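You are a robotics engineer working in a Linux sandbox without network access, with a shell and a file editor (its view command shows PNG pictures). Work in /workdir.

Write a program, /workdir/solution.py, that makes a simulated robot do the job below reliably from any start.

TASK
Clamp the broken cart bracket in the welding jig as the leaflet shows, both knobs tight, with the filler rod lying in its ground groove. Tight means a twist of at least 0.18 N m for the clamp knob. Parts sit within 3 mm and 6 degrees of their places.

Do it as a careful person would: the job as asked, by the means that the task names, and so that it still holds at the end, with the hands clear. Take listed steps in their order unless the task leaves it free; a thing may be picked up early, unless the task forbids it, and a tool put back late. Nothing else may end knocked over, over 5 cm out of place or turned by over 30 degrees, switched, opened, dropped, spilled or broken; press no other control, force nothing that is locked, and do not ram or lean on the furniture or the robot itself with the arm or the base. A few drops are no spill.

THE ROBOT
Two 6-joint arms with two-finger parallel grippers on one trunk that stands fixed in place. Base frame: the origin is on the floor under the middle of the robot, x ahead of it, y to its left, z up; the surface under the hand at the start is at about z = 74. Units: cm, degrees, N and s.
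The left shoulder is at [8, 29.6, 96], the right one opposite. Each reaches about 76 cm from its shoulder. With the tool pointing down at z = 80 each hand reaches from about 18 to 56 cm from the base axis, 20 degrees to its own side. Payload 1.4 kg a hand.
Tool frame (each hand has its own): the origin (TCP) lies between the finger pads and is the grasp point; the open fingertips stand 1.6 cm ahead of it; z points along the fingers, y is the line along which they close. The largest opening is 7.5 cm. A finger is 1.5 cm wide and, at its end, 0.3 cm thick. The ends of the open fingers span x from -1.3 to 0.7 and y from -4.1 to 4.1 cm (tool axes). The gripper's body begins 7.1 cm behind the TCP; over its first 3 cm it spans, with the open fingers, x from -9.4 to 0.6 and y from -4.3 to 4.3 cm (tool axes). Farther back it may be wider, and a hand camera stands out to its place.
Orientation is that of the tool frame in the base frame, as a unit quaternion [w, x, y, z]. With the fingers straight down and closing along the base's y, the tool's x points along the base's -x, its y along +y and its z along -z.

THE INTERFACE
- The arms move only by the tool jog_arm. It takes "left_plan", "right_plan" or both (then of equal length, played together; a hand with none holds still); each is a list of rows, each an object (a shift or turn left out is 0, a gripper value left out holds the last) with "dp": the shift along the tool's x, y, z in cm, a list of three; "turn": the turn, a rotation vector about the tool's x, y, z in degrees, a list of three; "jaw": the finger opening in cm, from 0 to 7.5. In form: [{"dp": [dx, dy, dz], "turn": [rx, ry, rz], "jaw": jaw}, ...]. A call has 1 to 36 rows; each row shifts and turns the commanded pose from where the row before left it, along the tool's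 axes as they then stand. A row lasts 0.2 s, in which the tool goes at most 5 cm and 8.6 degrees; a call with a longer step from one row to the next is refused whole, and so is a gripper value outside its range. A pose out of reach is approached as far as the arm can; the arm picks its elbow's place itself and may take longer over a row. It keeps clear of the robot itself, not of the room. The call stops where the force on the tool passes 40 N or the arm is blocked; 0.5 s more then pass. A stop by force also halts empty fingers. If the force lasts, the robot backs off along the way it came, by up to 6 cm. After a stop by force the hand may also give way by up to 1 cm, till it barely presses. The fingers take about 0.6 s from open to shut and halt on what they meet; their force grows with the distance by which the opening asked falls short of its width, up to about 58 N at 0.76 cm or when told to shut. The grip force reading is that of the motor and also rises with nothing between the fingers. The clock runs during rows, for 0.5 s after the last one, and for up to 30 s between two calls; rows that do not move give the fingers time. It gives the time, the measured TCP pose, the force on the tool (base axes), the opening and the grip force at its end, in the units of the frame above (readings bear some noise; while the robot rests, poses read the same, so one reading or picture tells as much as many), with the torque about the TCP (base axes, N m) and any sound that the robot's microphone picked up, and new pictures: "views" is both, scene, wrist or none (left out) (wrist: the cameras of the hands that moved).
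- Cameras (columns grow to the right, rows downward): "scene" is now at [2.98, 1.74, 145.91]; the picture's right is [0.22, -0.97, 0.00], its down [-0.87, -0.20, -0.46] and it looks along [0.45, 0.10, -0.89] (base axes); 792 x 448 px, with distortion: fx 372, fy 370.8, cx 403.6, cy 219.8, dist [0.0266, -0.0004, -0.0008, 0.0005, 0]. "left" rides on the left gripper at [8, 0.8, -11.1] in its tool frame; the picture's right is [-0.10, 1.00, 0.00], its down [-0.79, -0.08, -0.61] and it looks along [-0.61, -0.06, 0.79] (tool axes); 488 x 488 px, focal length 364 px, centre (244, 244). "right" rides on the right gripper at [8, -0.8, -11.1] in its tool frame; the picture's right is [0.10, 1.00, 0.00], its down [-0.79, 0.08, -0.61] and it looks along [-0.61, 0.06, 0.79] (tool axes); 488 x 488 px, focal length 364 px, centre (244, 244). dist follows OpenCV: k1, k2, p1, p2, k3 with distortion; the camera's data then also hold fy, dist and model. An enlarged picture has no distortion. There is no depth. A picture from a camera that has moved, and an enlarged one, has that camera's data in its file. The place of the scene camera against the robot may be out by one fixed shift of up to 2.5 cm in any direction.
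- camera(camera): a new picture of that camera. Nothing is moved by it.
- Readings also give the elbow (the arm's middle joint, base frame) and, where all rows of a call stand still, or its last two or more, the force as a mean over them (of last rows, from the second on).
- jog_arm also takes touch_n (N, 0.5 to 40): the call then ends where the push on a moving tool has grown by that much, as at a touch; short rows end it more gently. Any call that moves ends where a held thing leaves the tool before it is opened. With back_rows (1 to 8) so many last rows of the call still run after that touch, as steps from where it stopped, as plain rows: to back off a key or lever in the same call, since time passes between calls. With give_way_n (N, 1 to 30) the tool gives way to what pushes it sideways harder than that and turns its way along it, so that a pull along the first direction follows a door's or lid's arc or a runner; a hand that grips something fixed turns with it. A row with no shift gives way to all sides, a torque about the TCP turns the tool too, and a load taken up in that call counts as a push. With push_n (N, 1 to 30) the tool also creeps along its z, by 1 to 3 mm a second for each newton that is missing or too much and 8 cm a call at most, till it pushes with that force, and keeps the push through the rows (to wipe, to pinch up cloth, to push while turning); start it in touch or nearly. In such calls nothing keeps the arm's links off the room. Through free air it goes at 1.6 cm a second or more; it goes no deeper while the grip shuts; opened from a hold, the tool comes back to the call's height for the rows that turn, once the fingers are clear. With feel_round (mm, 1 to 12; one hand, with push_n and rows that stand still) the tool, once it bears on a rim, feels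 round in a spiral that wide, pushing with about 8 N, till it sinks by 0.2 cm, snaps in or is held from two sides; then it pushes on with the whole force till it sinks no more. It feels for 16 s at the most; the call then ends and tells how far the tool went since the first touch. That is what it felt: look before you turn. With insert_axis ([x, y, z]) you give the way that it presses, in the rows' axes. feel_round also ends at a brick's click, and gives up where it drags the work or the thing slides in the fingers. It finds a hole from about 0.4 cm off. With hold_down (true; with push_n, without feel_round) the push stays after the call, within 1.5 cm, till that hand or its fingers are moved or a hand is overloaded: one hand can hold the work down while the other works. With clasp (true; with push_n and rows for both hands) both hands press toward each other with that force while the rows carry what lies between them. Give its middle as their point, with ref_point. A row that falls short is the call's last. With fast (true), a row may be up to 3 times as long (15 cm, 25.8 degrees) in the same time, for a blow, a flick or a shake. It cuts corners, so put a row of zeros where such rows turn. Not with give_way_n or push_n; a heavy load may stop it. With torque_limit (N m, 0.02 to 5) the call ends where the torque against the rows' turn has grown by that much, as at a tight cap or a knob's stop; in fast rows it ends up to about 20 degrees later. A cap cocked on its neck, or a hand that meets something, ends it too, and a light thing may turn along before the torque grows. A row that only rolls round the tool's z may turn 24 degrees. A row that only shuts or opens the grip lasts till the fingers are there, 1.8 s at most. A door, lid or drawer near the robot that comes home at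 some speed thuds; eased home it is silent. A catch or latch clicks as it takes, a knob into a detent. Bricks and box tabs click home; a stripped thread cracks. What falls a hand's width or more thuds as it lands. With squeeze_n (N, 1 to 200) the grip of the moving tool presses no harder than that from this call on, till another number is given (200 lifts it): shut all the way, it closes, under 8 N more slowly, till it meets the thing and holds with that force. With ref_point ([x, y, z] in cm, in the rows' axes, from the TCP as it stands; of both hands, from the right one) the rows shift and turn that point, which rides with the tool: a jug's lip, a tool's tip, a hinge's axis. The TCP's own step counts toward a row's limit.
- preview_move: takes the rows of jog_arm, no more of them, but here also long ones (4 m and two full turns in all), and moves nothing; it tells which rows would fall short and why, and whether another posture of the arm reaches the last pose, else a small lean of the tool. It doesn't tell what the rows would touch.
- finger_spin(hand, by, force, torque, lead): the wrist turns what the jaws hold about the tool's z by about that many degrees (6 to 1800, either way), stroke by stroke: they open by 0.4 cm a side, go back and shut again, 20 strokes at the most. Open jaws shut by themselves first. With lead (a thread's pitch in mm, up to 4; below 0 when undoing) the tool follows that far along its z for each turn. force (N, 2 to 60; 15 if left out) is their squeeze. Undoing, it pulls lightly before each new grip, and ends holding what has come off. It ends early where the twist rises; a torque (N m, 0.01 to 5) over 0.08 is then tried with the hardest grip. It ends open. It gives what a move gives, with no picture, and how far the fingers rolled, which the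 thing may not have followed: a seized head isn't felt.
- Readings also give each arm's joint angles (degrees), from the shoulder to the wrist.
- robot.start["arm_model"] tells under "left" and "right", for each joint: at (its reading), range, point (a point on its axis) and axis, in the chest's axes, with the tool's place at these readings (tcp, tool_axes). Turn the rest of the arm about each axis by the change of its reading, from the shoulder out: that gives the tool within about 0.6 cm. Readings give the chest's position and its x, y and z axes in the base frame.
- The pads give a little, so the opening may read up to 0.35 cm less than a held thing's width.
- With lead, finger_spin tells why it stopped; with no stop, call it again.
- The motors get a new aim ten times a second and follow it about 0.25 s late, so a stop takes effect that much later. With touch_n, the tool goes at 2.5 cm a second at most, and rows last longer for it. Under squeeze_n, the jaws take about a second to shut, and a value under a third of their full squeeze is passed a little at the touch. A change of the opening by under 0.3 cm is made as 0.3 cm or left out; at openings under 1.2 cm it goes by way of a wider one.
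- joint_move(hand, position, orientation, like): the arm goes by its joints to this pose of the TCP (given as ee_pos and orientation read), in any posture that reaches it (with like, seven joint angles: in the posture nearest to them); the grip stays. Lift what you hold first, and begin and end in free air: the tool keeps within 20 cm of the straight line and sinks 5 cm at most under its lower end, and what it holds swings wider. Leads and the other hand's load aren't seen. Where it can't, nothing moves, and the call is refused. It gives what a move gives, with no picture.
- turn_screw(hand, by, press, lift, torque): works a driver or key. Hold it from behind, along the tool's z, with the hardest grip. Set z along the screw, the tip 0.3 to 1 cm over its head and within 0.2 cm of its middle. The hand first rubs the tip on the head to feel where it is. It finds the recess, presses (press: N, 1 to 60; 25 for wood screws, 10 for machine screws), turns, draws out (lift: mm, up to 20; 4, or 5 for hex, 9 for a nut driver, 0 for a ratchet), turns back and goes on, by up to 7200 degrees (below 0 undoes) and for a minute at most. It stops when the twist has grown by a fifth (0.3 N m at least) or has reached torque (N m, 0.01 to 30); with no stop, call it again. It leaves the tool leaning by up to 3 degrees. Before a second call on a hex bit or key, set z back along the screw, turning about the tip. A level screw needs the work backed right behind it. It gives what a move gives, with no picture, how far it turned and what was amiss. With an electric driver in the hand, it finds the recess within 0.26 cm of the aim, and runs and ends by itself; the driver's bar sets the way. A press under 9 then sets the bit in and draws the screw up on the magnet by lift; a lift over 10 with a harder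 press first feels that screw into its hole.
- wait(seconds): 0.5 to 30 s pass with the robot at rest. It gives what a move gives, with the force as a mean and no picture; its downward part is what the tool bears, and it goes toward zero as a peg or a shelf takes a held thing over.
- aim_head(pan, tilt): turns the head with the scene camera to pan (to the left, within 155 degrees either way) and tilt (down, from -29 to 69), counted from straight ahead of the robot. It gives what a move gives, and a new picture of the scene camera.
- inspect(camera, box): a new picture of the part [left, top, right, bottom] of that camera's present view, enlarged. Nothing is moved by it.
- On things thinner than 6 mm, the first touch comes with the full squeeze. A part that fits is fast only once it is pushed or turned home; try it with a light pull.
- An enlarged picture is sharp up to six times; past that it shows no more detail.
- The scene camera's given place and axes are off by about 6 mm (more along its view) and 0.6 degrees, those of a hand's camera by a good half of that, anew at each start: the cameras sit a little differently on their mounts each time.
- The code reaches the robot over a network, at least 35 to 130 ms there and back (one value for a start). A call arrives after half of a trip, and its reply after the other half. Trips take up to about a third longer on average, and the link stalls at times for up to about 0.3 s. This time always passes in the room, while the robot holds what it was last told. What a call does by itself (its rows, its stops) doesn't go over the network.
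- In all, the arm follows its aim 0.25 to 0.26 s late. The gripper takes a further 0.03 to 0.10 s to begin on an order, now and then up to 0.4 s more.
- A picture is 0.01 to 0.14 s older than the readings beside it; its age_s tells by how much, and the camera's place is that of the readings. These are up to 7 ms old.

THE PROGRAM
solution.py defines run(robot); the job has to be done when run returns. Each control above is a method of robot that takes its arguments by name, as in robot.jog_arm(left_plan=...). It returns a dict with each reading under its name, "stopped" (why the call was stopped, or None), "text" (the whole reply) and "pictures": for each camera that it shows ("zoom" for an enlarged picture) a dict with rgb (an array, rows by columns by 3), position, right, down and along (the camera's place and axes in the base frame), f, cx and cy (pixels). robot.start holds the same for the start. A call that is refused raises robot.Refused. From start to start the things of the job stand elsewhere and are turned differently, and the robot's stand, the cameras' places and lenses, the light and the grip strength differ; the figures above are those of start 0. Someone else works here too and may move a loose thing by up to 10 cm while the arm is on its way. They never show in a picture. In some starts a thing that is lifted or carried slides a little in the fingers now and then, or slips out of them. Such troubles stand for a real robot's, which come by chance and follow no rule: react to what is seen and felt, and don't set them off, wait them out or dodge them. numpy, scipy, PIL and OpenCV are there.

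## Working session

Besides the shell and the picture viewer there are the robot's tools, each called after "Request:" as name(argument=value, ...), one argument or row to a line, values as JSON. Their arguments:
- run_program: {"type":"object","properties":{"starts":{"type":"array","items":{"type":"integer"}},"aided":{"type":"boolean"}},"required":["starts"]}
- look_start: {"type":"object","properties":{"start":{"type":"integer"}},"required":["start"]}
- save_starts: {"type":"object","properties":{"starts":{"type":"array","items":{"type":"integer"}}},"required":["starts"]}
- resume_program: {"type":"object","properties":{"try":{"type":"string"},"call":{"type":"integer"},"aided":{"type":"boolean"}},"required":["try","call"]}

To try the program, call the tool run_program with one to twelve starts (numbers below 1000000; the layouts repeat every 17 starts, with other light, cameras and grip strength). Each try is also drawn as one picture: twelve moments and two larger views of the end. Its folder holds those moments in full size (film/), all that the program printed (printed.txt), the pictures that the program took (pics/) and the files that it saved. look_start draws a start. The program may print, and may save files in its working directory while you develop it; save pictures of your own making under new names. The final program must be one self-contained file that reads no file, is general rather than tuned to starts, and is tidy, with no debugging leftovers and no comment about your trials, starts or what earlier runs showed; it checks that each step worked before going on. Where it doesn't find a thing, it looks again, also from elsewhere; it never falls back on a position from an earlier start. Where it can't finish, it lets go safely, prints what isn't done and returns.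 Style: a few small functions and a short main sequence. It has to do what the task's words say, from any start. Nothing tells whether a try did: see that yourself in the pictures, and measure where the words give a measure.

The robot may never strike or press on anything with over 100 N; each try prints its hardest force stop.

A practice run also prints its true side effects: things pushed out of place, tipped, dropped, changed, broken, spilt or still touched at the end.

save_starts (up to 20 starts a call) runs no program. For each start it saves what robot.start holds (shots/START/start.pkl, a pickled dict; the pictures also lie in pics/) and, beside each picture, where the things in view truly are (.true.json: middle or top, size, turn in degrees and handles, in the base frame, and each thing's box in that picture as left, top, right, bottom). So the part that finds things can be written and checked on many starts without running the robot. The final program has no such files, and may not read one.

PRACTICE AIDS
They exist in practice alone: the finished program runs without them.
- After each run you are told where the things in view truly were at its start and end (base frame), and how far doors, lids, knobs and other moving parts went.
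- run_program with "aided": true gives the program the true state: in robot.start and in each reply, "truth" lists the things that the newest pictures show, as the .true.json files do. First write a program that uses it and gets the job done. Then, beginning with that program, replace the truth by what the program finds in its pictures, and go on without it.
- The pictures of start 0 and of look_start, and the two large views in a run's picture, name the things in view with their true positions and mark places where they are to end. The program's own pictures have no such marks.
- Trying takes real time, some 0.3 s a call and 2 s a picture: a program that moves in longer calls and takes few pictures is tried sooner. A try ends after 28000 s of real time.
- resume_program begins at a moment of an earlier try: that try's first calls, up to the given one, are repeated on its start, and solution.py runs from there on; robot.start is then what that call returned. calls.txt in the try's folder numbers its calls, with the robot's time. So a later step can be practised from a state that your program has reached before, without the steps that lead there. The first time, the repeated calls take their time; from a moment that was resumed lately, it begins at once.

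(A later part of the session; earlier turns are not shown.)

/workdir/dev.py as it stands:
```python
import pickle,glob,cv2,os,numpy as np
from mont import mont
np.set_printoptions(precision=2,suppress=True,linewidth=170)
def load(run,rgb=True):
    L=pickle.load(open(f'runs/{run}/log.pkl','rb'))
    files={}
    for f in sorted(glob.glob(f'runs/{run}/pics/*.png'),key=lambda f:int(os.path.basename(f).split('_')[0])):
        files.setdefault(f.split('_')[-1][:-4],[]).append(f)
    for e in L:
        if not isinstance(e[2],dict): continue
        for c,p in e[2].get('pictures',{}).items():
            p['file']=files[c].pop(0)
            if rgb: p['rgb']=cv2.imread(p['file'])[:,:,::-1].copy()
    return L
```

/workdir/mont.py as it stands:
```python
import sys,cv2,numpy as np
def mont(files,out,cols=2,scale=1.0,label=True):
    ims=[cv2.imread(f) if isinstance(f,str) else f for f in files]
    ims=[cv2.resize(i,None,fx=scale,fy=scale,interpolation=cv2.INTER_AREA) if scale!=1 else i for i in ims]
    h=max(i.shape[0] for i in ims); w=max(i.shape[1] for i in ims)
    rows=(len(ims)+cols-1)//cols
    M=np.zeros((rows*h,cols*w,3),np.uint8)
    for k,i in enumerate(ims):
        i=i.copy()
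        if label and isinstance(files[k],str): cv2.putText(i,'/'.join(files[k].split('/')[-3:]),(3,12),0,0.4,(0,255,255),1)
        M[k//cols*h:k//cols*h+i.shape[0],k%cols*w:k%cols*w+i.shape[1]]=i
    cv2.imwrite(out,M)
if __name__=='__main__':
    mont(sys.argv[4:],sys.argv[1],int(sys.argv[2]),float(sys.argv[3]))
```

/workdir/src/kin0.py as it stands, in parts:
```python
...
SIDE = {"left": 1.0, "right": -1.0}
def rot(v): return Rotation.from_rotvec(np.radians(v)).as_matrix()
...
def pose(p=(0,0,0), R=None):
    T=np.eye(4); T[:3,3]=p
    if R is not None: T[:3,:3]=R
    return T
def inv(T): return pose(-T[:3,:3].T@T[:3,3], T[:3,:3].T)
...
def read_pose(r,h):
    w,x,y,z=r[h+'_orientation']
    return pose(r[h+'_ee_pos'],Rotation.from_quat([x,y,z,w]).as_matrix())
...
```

View /workdir/v/a.png

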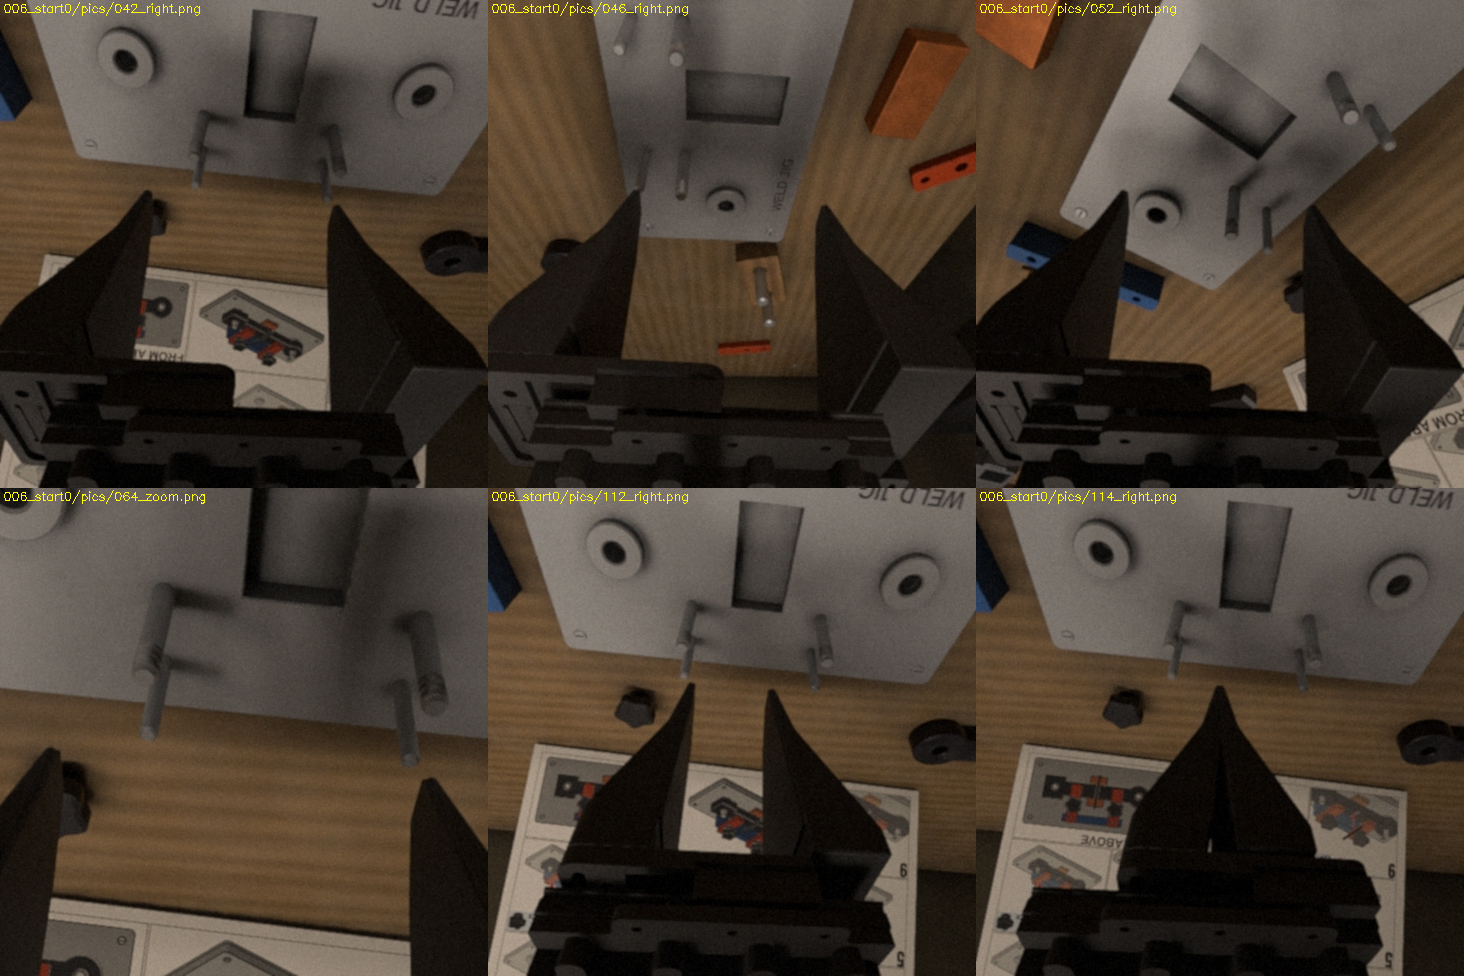

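```bash
cd /workdir
cat > src/vis0.py <<'E'
from scipy.spatial import ConvexHull
def apply(T, X): return X @ T[:3, :3].T + T[:3, 3]
def unit(v): return v / np.maximum(np.linalg.norm(v, axis=-1, keepdims=True), 1e-9)

def circle(r, x=0.0, y=0.0, n=32, a0=0.0, a1=360.0, closed=True):
    a = np.radians(np.linspace(a0, a1, n, endpoint=not closed))
    return np.c_[x + r * np.cos(a), y + r * np.sin(a)]

def oblong(x0, x1, y0, y1, r=0.0):
    if r == 0:
        return np.array([[x1, y1], [x0, y1], [x0, y0], [x1, y0]], float)
    corners = [(x1 - r, y1 - r), (x0 + r, y1 - r), (x0 + r, y0 + r), (x1 - r, y0 + r)]
    return np.vstack([circle(r, x, y, 6, 90 * i, 90 * i + 90, False) for i, (x, y) in enumerate(corners)])

def level(outline, z): return np.c_[outline, np.full(len(outline), z)]

class Body:
    """A rigid thing: points along its edges (with tangent and both face normals) and convex solids that hide."""
    def __init__(self, spacing=0.2):
        self.spacing, self.rows, self.solids = spacing, [], []
        self.samples = np.zeros((0, 14))
    def edge(self, a, b, n1, n2, crease):
        length = np.linalg.norm(b - a)
        k = max(1, round(length / self.spacing))
        at = a + (b - a) * ((np.arange(k) + 0.5) / k)[:, None]
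        self.rows.append(np.c_[at, np.tile(np.r_[(b - a) / length, n1, n2, crease, length / k], (k, 1))])
    def loft(self, *rings, foot=True, hollow=False):
        up = np.array([0, 0, 1.0])
        bands = [unit(np.cross(np.roll(a, -1, 0) - a, b - a)) * (-1 if hollow else 1) for a, b in zip(rings, rings[1:])]
        faces = [np.tile(up if hollow else -up, (len(rings[0]), 1))] + bands + [np.tile(up, (len(rings[0]), 1))]
        for k, ring in enumerate(rings):
            for i in range(len(ring)):
                if k or foot:
                    self.edge(ring[i], ring[(i + 1) % len(ring)], faces[k][i], faces[k + 1][i], 1)
                if k and not hollow:
                    n1, n2 = faces[k][i - 1], faces[k][i]
                    self.edge(rings[k - 1][i], ring[i], n1, n2, n1 @ n2 < 0.7)
        self.samples = np.vstack(self.rows)
        return self
    def rim(self, outline, z):
        ring = level(outline, z); up=np.array([0,0,1.0])
        for a, b in zip(ring, np.roll(ring, -1, 0)):
            self.edge(a, b, up, up, 1)
        self.samples = np.vstack(self.rows)
        return self
    def solid(self, *rings):
        if not FAST: self.solids.append(np.unique(ConvexHull(np.vstack(rings)).equations.round(4), axis=0))
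        return self
    def block(self, *rings, foot=True):
        return self.loft(*rings, foot=foot).solid(*rings)
FAST=False

def hidden(body, X, eye, grow):
    """Which points X (body frame) lie behind the body as seen from eye."""
    ray = eye - X
    out = np.zeros(len(X), bool)
    for planes in body.solids:
        gap, rate = X @ planes[:, :3].T + planes[:, 3] - grow, ray @ planes[:, :3].T
        t = -gap / np.where(np.abs(rate) < 1e-9, 1e-9, rate)
        out |= np.where(rate < 0, t, 0).max(1, initial=0) < np.where(rate >= 0, t, 1).min(1, initial=1)
    return out

class View:
    def __init__(self, picture):
        self.rgb = picture["rgb"]
        self.f, self.c = picture["f"], np.array([picture["cx"], picture["cy"]]) - 0.5
        R = np.array([picture["right"], picture["down"], picture["along"]]).T
        self.T = pose(picture["position"], Rotation.from_matrix(R).as_matrix())
        self.smooth = cv2.GaussianBlur(self.rgb.astype(np.float32), (0, 0), 0.7)
        self.size = np.array(self.rgb.shape[1::-1])
    def pixel(self, X):
        C = apply(inv(self.T), X)
        return self.c + self.f * C[..., :2] / np.maximum(C[..., 2:], 1e-3)
    def sample(self, uv, image=None):
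        uv = uv.astype(np.float32)
        return cv2.remap(self.smooth if image is None else image, uv[..., 0], uv[..., 1], cv2.INTER_LINEAR, borderMode=cv2.BORDER_REPLICATE)

def outline(view, body, T, others=()):
    """Visible edge points: index, place, pixel, picture normal, and pixel shift per cm of movement."""
    S = body.samples
    eye = apply(inv(T), view.T[:3, 3])
    ray = unit(eye - S[:, :3])
    f1, f2 = (ray * S[:, 6:9]).sum(1) > 0, (ray * S[:, 9:12]).sum(1) > 0
    X = apply(T, S[:, :3]); uv = view.pixel(X)
    idx = np.flatnonzero(((f1 ^ f2) | (f1 & f2 & (S[:, 12] > 0))) & (uv > 3).all(1) & (uv < view.size - 4).all(1))
    idx = idx[~hidden(body, S[idx, :3], eye, -0.03)]
    for other, To, grow in others:
        back = inv(To)
        idx = idx[~hidden(other, apply(back, X[idx]), apply(back, view.T[:3, 3]), grow)]
    X, uv = X[idx], uv[idx]
    along = (view.pixel(X + 0.01 * S[idx, 3:6] @ T[:3, :3].T) - uv) / 0.01
    normal = unit(along) @ [[0, 1], [-1, 0]]
    rate = np.stack([((view.pixel(X + d) - uv) * normal).sum(1) / 0.01 for d in 0.01 * np.eye(3)], 1)
    return idx, X, uv, normal, rate, np.linalg.norm(along, axis=1) * S[idx, 13]

def edge_offsets(view, uv, normal, reach):
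    """How far along each normal the picture's edge lies, and its contrast."""
    k = np.arange(-int(reach) - 3, int(reach) + 4)
    tangent = normal @ [[0, -1], [1, 0]]
    line = uv[:, None] + k[None, :, None] * normal[:, None]
    profile = sum(view.sample(line + s * tangent[:, None]) for s in (-1.5, 0, 1.5)) / 3
    slope = np.linalg.norm(profile[:, 2:] - profile[:, :-2], axis=2) / 1.73
    a, b, c = slope[:, :-2], slope[:, 1:-1], slope[:, 2:]
    score = np.where((b >= a) & (b > c), b, 0) * np.exp(-0.5 * (k[2:-2] / (0.6 * reach)) ** 2)
    best = score.argmax(1); row = np.arange(len(uv))
    a, b, c = a[row, best], b[row, best], c[row, best]
    return k[2:-2][best] + 0.5 * (c - a) / np.maximum(2 * b - a - c, 1e-3), np.where(score[row, best] > 0, b, 0)

def edge_maps(view):
    if not hasattr(view,'maps'):
        im = cv2.GaussianBlur(view.smooth, (0, 0), 0.8)
        gx, gy = cv2.Sobel(im, -1, 1, 0) / 4, cv2.Sobel(im, -1, 0, 1) / 4
        maps = []
        for a in np.radians(np.arange(8) * 22.5):
            across = np.linalg.norm(gx * np.cos(a) + gy * np.sin(a), axis=2)
            along = np.linalg.norm(gy * np.cos(a) - gx * np.sin(a), axis=2)
            g = np.maximum(across - along, 0)
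            maps.append(cv2.GaussianBlur((g * g / (g * g + 100)).astype(np.float32), (0, 0), 1.5))
        view.maps=maps
    return view.maps

def best_shift(view, uv, normal, weight, reach):
    maps = [np.pad(m, reach + 1, constant_values=0.15) for m in edge_maps(view)]
    bins = np.round(np.arctan2(normal[:, 1], normal[:, 0]) / np.radians(22.5)).astype(int) % 8
    total = np.zeros((2 * reach + 1,) * 2)
    for (u, v), b, w in zip(np.clip(uv,0,view.size-1).round().astype(int) + 1, bins, weight):
        total += w * maps[b][v:v + 2 * reach + 1, u:u + 2 * reach + 1]
    v, u = np.unravel_index(total.argmax(), total.shape)
    return total.max() / weight.sum(), np.array([u, v]) - reach

def draw(view, items, scale=2, others=()):
    im=cv2.resize(np.clip(view.rgb[:,:,::-1].astype(float)*(170/np.percentile(view.rgb,97)),0,255).astype(np.uint8),None,fx=scale,fy=scale,interpolation=cv2.INTER_CUBIC)
    for b,T in items:
        uv=outline(view,b,T,[(o,To,0) for o,To in items if o is not b]+list(others))[2]
        for p in (uv+0.5)*scale-0.5: cv2.circle(im,tuple((p*16).round().astype(int).tolist()),8,(0,255,0),-1,cv2.LINE_AA,4)
    return im
E
cat > geo.py <<'E'
G=dict(px=6.7,py=13.6,pr=0.8,pz=1.7,sx=5.45,sy=12.4,bx=-1.15,by=8.65,br=1.6,bz=2.3,bh=0.72,tx=2.1,ty=4.3,tr=0.4,tz=6.6,dx=4.8,dr=0.33,dz=6.3,kx0=-4.25,kx1=2.0,ky=1.72,kz=0.5,
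 hl=6.0,hw=0.8,hh=2.8,hy=4.3,hr=0.43, ll=3.0,lw=1.6,lh=2.0,
 s0=-4.6,s1=3.1,sw=1.1,sr=0.4,sh=1.0,sa=0.0,sar=0.5,sb=2.2,sbr=0.42)
def post(r,x,y,z0,z1,c=0.1): return level(circle(r,x,y),z0),level(circle(r,x,y),z1-c),level(circle(r-c,x,y),z1)
def jig(g):
    b=Body(0.3); o=oblong(-g['px'],g['px'],-g['py'],g['py'],g['pr'])
    b.block(level(o,0),level(o,g['pz']))
    b.rim(oblong(g['kx0'],g['kx1'],-g['ky'],g['ky']),g['pz'])
    for s in(1,-1):
        o=circle(g['br'],g['bx'],s*g['by']); b.block(level(o,g['pz']),level(o,g['bz']),foot=False).rim(circle(g['bh'],g['bx'],s*g['by']),g['bz'])
        b.block(*post(g['tr'],g['tx'],s*g['ty'],g['pz'],g['tz']),foot=False)
        b.block(*post(g['dr'],g['dx'],s*g['ty'],g['pz'],g['dz']),foot=False)
    return b
def heel(g):
    o=oblong(-g['hw'],g['hw'],-g['hl'],g['hl'],0.2); b=Body().block(level(o,0),level(o,g['hh']))
    for s in(1,-1): b.rim(circle(g['hr'],0,s*g['hy']),g['hh'])
    return b
def block(g):
    o=oblong(-g['ll'],g['ll'],-g['lw'],g['lw']); return Body().block(level(o,0),level(o,g['lh']))
def strap(g):
    o=oblong(g['s0'],g['s1'],-g['sw'],g['sw'],g['sr']); return Body().block(level(o,0),level(o,g['sh'])).rim(circle(g['sar'],g['sa']),g['sh']).rim(circle(g['sbr'],g['sb']),g['sh'])
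def flat(x,y,yaw=0,z=74): return pose([x,y,z],rot([0,0,yaw]))
def twist(v,c=np.zeros(3)):
    R=Rotation.from_rotvec(v[:3]).as_matrix(); return pose(c-R@c+v[3:],R)
E
cat > /tmp/t.py <<'E'
from dev import *
for f in('src/kin0.py','src/vis0.py','geo.py'): exec(open(f).read())
L=load('006_start0')
P=lambda i:list(L[i][2]['pictures'].values())[0]
items=[(jig(G),flat(43.7,2.0)),(heel(G),flat(41,-15.5,95)),(block(G),flat(31.6,0.7,87))]
mont([draw(View(P(i)),items,1) for i in (33,36,41,10,14,4)],'v/a.png',3)
E
python3 /tmp/t.py
```

```text
(no output)
```

View /workdir/v/a.png

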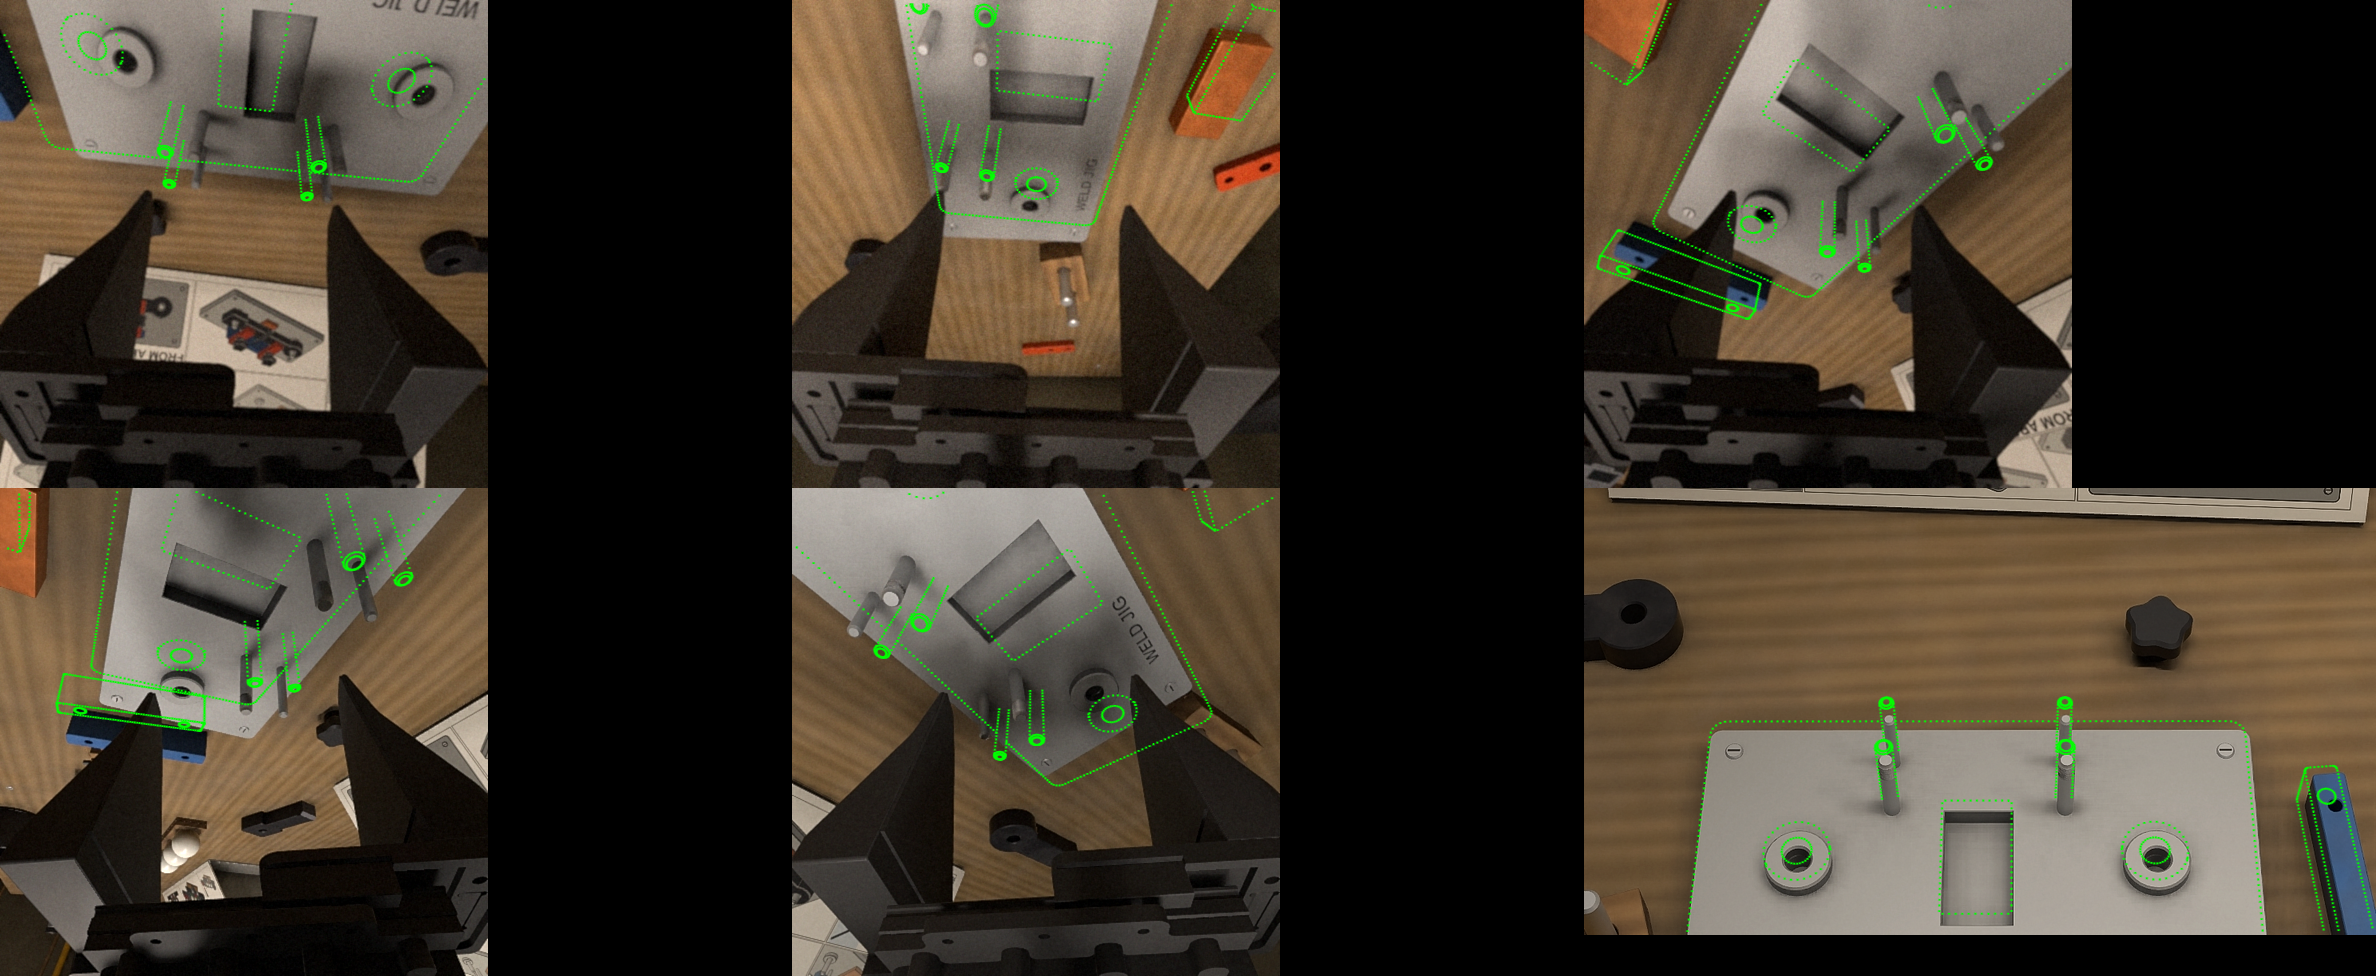

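```bash
cd /workdir; cat > /tmp/t.py <<'E'
from dev import *
L=load('006_start0')
P=lambda i:list(L[i][2]['pictures'].values())[0]
def enh(im): 
    x=(np.clip(im[150:470,:,::-1]/110.,0,1)**0.6*255).astype(np.uint8); x=cv2.resize(x,None,fx=2,fy=2,interpolation=cv2.INTER_CUBIC)
    for u in range(0,488,50): cv2.line(x,(u*2,0),(u*2,8),(0,255,255),1); cv2.putText(x,str(u),(u*2+2,18),0,0.4,(0,255,255))
    for v in range(150,470,50): cv2.line(x,(0,(v-150)*2),(8,(v-150)*2),(0,255,255),1); cv2.putText(x,str(v),(10,(v-150)*2+4),0,0.4,(0,255,255))
    return x
a=np.median([P(i)['rgb'] for i in range(6,23) if 'pictures' in L[i][2] and L[i][2]['pictures']],0)
mont([enh(a),enh(P(26)['rgb'])],'v/a.png',2)
E
python3 /tmp/t.py
```

```text
(no output)
```

View /workdir/v/a.png

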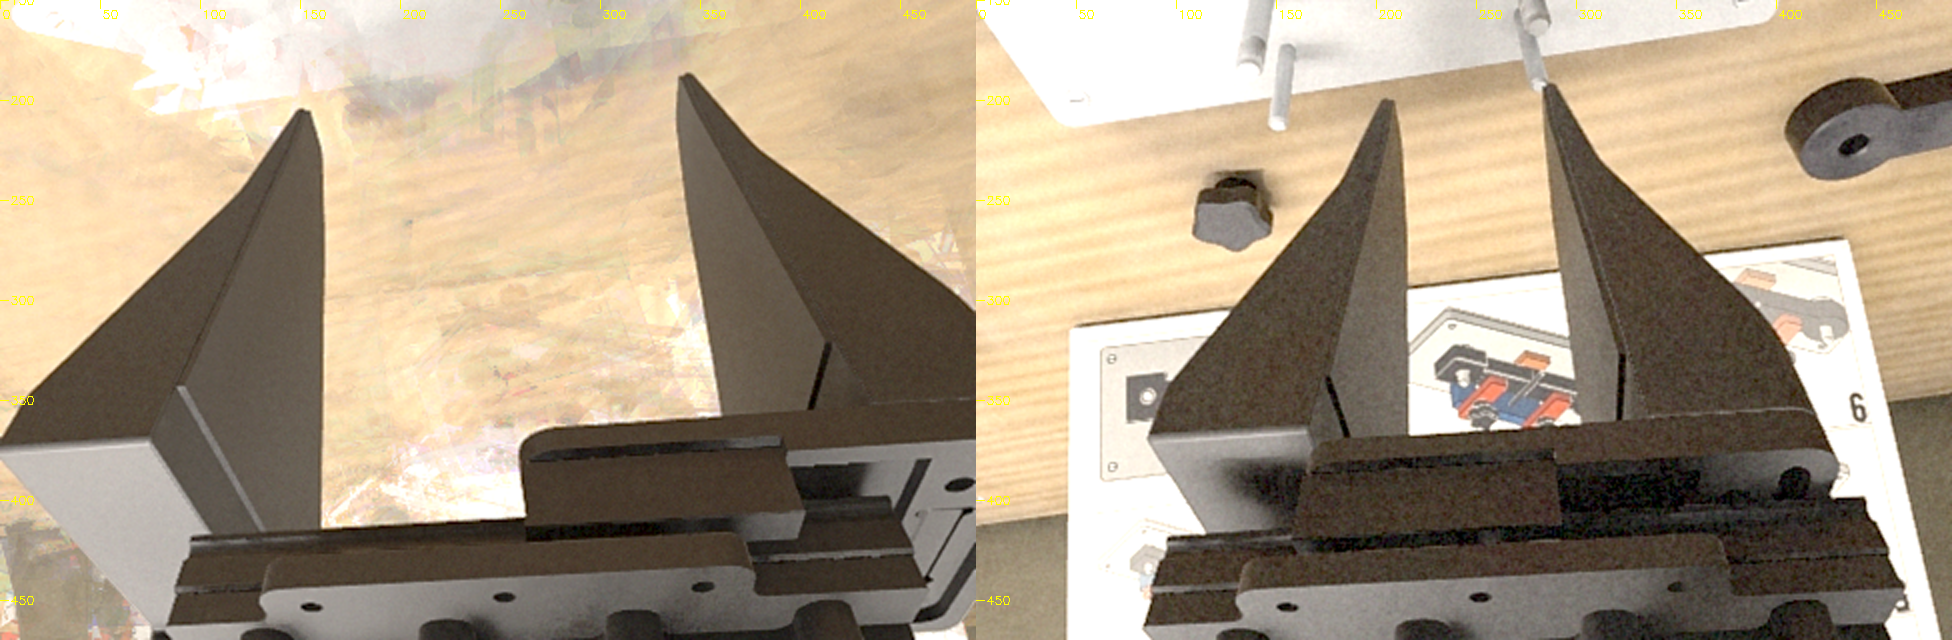

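```bash
cd /workdir; cat > /tmp/t.py <<'E'
from dev import *
for f in('src/kin0.py','src/vis0.py','geo.py'): exec(open(f).read())
from scipy.optimize import least_squares
L=load('006_start0',False)
for s in (0,3,7):
  st=pickle.load(open(f'shots/{s}/start.pkl','rb'))
  for h in SIDE:
    M=inv(read_pose(st,h))@View(st['pictures'][h]).T; print(s,h,M[:3,3],np.round(M[:3,:3].T.ravel(),4).tolist())
st=pickle.load(open(f'shots/0/start.pkl','rb'))
v=View(st['pictures']['left']); v.T=inv(read_pose(st,'left'))@v.T
obs=dict(tipin=[(-1,7.5,154.5,205.5),(1,7.5,339,188),(-1,3,208.5,200),(1,3,284,193)],
tipout=[(-1,7.5,149,205),(1,7.5,345,186.5),(-1,3,203.5,199.5),(1,3,290,192)],
kinkin=[(-1,7.5,161,228),(1,7.5,338,212),(-1,3,213,222)],
kinkout=[(-1,7.5,122,244),(1,7.5,378,224),(-1,3,182,243),(1,3,312,230)],
outer=[(-1,7.5,15,348),(-1,3,97,342),(1,3,397,310)],
base=[(-1,7.5,0,371),(-1,3,87,367)],basein=[(-1,7.5,76,370),(-1,3,167,365)],
crease=[(-1,7.5,90,343),(1,7.5,414,321),(-1,3,176,338),(1,3,323,327)])
def res(x):
    return np.concatenate([v.pixel(np.array([x[3*i],s*(w/2+x[3*i+1])+x[-1],x[3*i+2]]))-[a,b] for i,o in enumerate(obs.values()) for s,w,a,b in o])
r=least_squares(res,np.zeros(3*len(obs)+1))
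for i,k in enumerate(obs): print(k,r.x[3*i:3*i+3])
print(r.x[-1],r.fun.std())
def bp(u,w,y):
    d=v.T[:3,:3]@np.r_[(np.array([u,w])-v.c)/v.f,1]; return v.T[:3,3]+d*(y-v.T[1,3])/d[1]
for u,w in[(161,228),(161,300),(161,412),(130,415)]: print(bp(u,w,-3.75+r.x[-1]))
for u,w in[(338,212),(360,356)]: print(bp(u,w,3.75+r.x[-1]))
E
python3 /tmp/t.py
```

```text
0 left [  8.13   0.79 -11.05] [-0.0954, 0.9954, -0.0001, -0.7872, -0.0755, -0.612, -0.6093, -0.0583, 0.7908]
0 right [  7.98  -0.87 -11.01] [0.1005, 0.9949, 0.0004, -0.7863, 0.0796, -0.6127, -0.6097, 0.0613, 0.7903]
3 left [  8.07   0.71 -10.99] [-0.0961, 0.9954, -0.0006, -0.7866, -0.0763, -0.6127, -0.6099, -0.0584, 0.7903]
3 right [  7.99  -0.73 -11.02] [0.0989, 0.9951, -0.0004, -0.7873, 0.078, -0.6116, -0.6086, 0.0608, 0.7911]
7 left [  8.12   0.73 -11.03] [-0.0967, 0.9953, -0.0009, -0.7872, -0.0771, -0.6119, -0.6091, -0.0584, 0.791]
7 right [  7.94  -0.76 -11.05] [0.0971, 0.9953, -0.0016, -0.7877, 0.0758, -0.6114, -0.6084, 0.0606, 0.7913]
tipin [0.57 0.04 1.88]
tipout [0.59 0.28 1.92]
kinkin [-0.45 -0.    1.69]
kinkout [ 0.43  0.84 -0.59]
outer [ 1.05  2.19 -5.27]
base [ 0.62  2.49 -5.79]
basein [ 0.71  0.43 -5.94]
crease [ 0.63  0.41 -5.06]
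0.1637395325149285 1.8074016161328912
[-0.5  -3.59  1.67]
[-2.36 -3.59 -0.76]
[-4.92 -3.59 -4.09]
[-2.15 -3.59 -5.62]
[-0.43  3.91  1.72]
[-3.53  3.91 -3.11]
```

```bash
cd /workdir; cat >> geo.py <<'E'
F=dict(zt=1.6,x0=-0.5,x1=0.55,t0=0.25,zk=-0.7,x2=0.55,t1=0.8,x3=0.6,t2=2.1,sl=0.77,yi=0.0)
def finger(g,s):
    rings=[]
    for z,xf,t in((-5,g['x3'],g['t2']),(g['zk'],g['x2'],g['t1']),(g['zt'],g['x1'],g['t0'])):
        y=sorted([s*g['yi'],s*(g['yi']+t)]); rings.append(level(oblong(g['x0']-g['sl']*(g['zt']-z),xf,*y),z))
    b=Body(0.1).loft(*rings,foot=False).solid(*rings[:2]).solid(*rings[1:]); b.samples[:,12]=0
    return b
def weights(off,con,ln,scale):
    return np.minimum(ln,3)/3*con**2/(con**2+64)/(1+(off/scale)**2)**2
E
cat > /tmp/t.py <<'E'
from dev import *
for f in('src/kin0.py','src/vis0.py','geo.py'): exec(open(f).read())
L=load('006_start0')
print(np.array([(inv(read_pose(L[i][2],'left'))@View(L[i][2]['pictures']['left']).T)[:3,3] for i in range(6,12)]))
V=[];ids={}
def add(r,h,key):
    v=View(r['pictures'][h]); v.T0=inv(read_pose(r,h))@v.T; V.append((v,r[h+'_width'],ids.setdefault(key,len(ids))))
for s in range(17):
  st=pickle.load(open(f'shots/{s}/start.pkl','rb'))
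  for h in SIDE: add(st,h,(s,h))
for i in (22,25,26,27,28): add(L[i][2],'left',(0,'left'))
for i in (49,91,92,93,94): add(L[i][2],'right',(0,'right'))
keys=[k for k in F if k!='x3']; n=len(keys); X=np.zeros((len(ids),6))
for it,reach in enumerate([12,12,8,8,6,4,4,3,3,2,2]):
    B={s:finger(F,s) for s in(1,-1)}
    FAST=True; D={s:[(finger({**F,k:F[k]+1e-5},s).samples[:,:3]-B[s].samples[:,:3])/1e-5 for k in keys] for s in (1,-1)}; FAST=False
    N=n+X.size; H=np.eye(N)*1e-2; g=np.zeros(N); offs=[]
    for v,w,j in V:
        v.T=twist(X[j],v.T0[:3,3])@v.T0
        for s in(1,-1):
            idx,P,uv,nr,rate,ln=outline(v,B[s],pose([0,s*w/2,0]),[(B[-s],pose([0,-s*w/2,0]),0.1)])
            m=(uv[:,1]<320); idx,P,uv,nr,rate,ln=[a[m] for a in(idx,P,uv,nr,rate,ln)]
            off,con=edge_offsets(v,uv,nr,reach); W=weights(off,con,ln,reach/2); offs+=list(off[W>0.1])
            J=np.zeros((len(idx),N)); J[:,:n]=np.array([(d[idx]*rate).sum(1) for d in D[s]]).T
            J[:,n+6*j:n+6*j+6]=-np.c_[np.cross(P-v.T[:3,3],rate),rate]
            H+=J.T@(J*W[:,None]); g+=J.T@(W*off)
    pw=np.tile([1/0.004**2]*3+[1/0.2**2]*3,len(ids))*3
    H[n:,n:]+=np.diag(pw); g[n:]-=pw*X.ravel()
    H[:n,:n]+=np.eye(n)*(1e5 if it<3 else 10)
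    d=np.linalg.solve(H,g); X+=d[n:].reshape(-1,6)
    for k,x in zip(keys,d): F[k]+=x
print({k:round(float(x),3) for k,x in F.items()},np.std(offs))
print(np.c_[np.degrees(X[:,:3]),X[:,3:]][:12],X[:,3:].mean(0),X[:,3:].std(0),np.degrees(X[:,:3]).std(0))
mont([draw(V[i][0],[(B[s],pose([0,s*V[i][1]/2,0])) for s in(1,-1)],2)[300:700] for i in(2,7,36,43)],'v/a.png',2)
E
python3 /tmp/t.py
```

```text
[[  8.11   0.81 -11.05]
 [  8.16   0.77 -11.06]
 [  8.09   0.7  -11.03]
 [  8.05   0.68 -11.05]
 [  8.13   0.77 -11.05]
 [  8.14   0.77 -11.08]]Traceback (most recent call last):
  File "/tmp/t.py", line 16, in <module>
    FAST=True; D={s:[(finger({**F,k:F[k]+1e-5},s).samples[:,:3]-B[s].samples[:,:3])/1e-5 for k in keys] for s in (1,-1)}; FAST=False
                      ~~~~~~~~~~~~~~~~~~~~~~~~~~~~~~~~~~~~~~~~~^~~~~~~~~~~~~~~~~~~
ValueError: operands could not be broadcast together with shapes (402,3) (400,3) 
```

View /workdir/v/a.png

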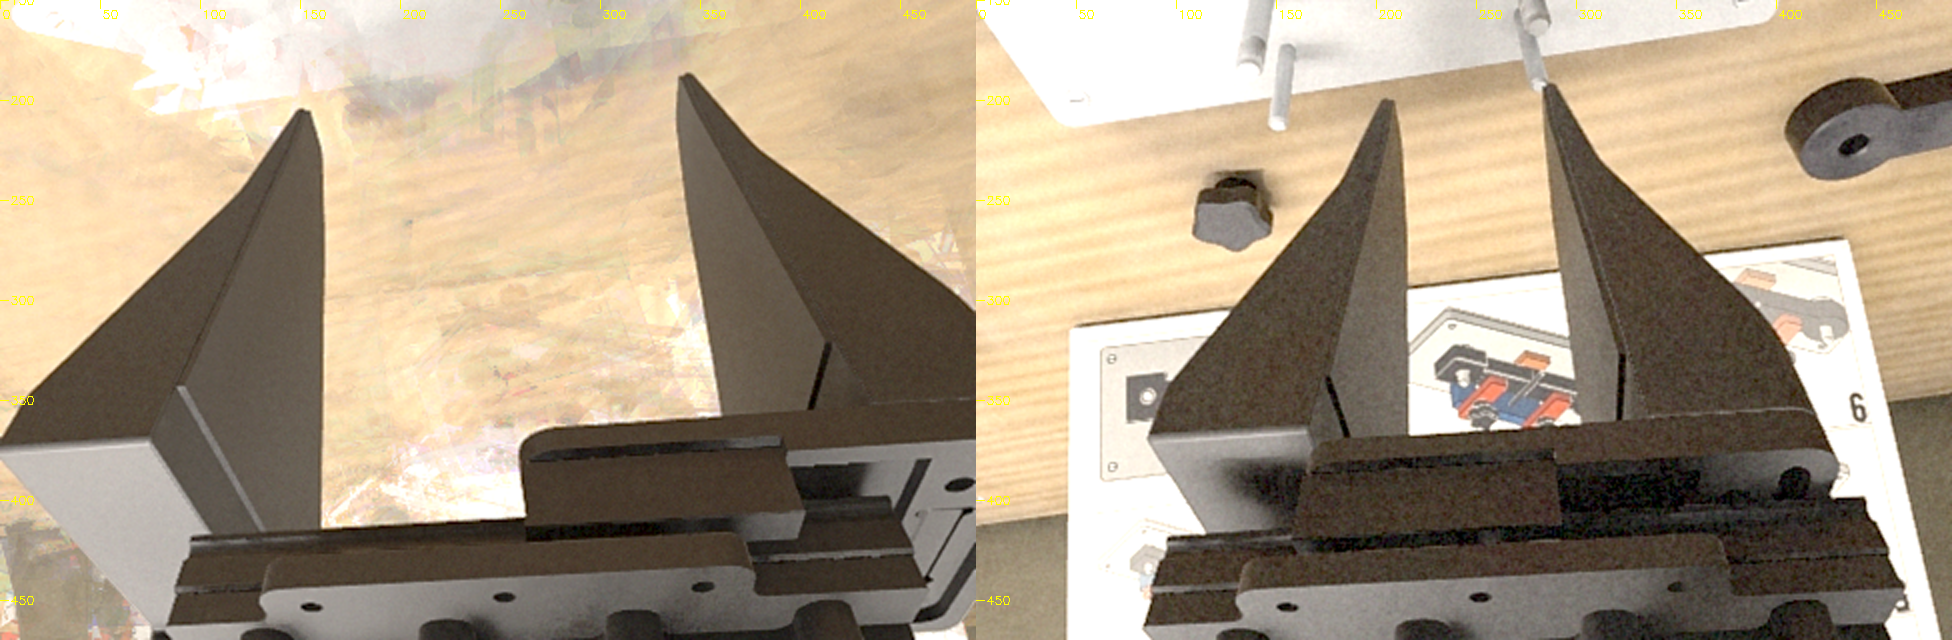

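```bash
cd /workdir; sed -i 's|k = max(1, round(length / self.spacing))|k = int(length / self.spacing + 0.987)|' src/vis0.py; cat >> geo.py <<'E'
def nominal(h):
    s=SIDE[h]; R=np.array([[-0.0975*s,0.9952,0],[-0.787,-0.0771*s,-0.612],[-0.609,-0.0597*s,0.7908]]).T
    return pose([8.05,0.78*s,-11.05],Rotation.from_matrix(R).as_matrix())
E
sed -i "s/v.T0=inv(read_pose(r,h))@v.T;/v.T0=nominal(h);/" /tmp/t.py; python3 /tmp/t.py
```

```text
[[  8.11   0.81 -11.05]
 [  8.16   0.77 -11.06]
 [  8.09   0.7  -11.03]
 [  8.05   0.68 -11.05]
 [  8.13   0.77 -11.05]
 [  8.14   0.77 -11.08]]
{'zt': 1.644, 'x0': -0.706, 'x1': 0.554, 't0': 0.265, 'zk': -1.127, 'x2': 0.614, 't1': 0.714, 'x3': 0.6, 't2': 2.349, 'sl': 0.728, 'yi': 0.028} 0.3108751753604664
[[-0.35  0.13  0.16 -0.03 -0.18 -0.25]
 [-0.23  0.06  0.25  0.18  0.01 -0.35]
 [-0.29  0.06  0.14 -0.33  0.02  0.49]
 [ 0.27 -0.07 -0.13 -0.03 -0.18 -0.2 ]
 [-0.01  0.01 -0.09  0.11  0.17  0.11]
 [ 0.05 -0.01 -0.01 -0.32  0.   -0.21]
 [-0.02 -0.11  0.1  -0.38 -0.17  0.16]
 [-0.04  0.04 -0.08 -0.31  0.29  0.44]
 [-0.22 -0.02  0.24  0.19 -0.23 -0.02]
 [-0.04 -0.06  0.02  0.01 -0.08  0.03]
 [-0.02 -0.02  0.07  0.11 -0.03 -0.74]
 [ 0.24  0.03 -0.14  0.23 -0.15  0.09]] [-0.04 -0.01  0.  ] [0.18 0.16 0.34] [0.18 0.08 0.12]
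```

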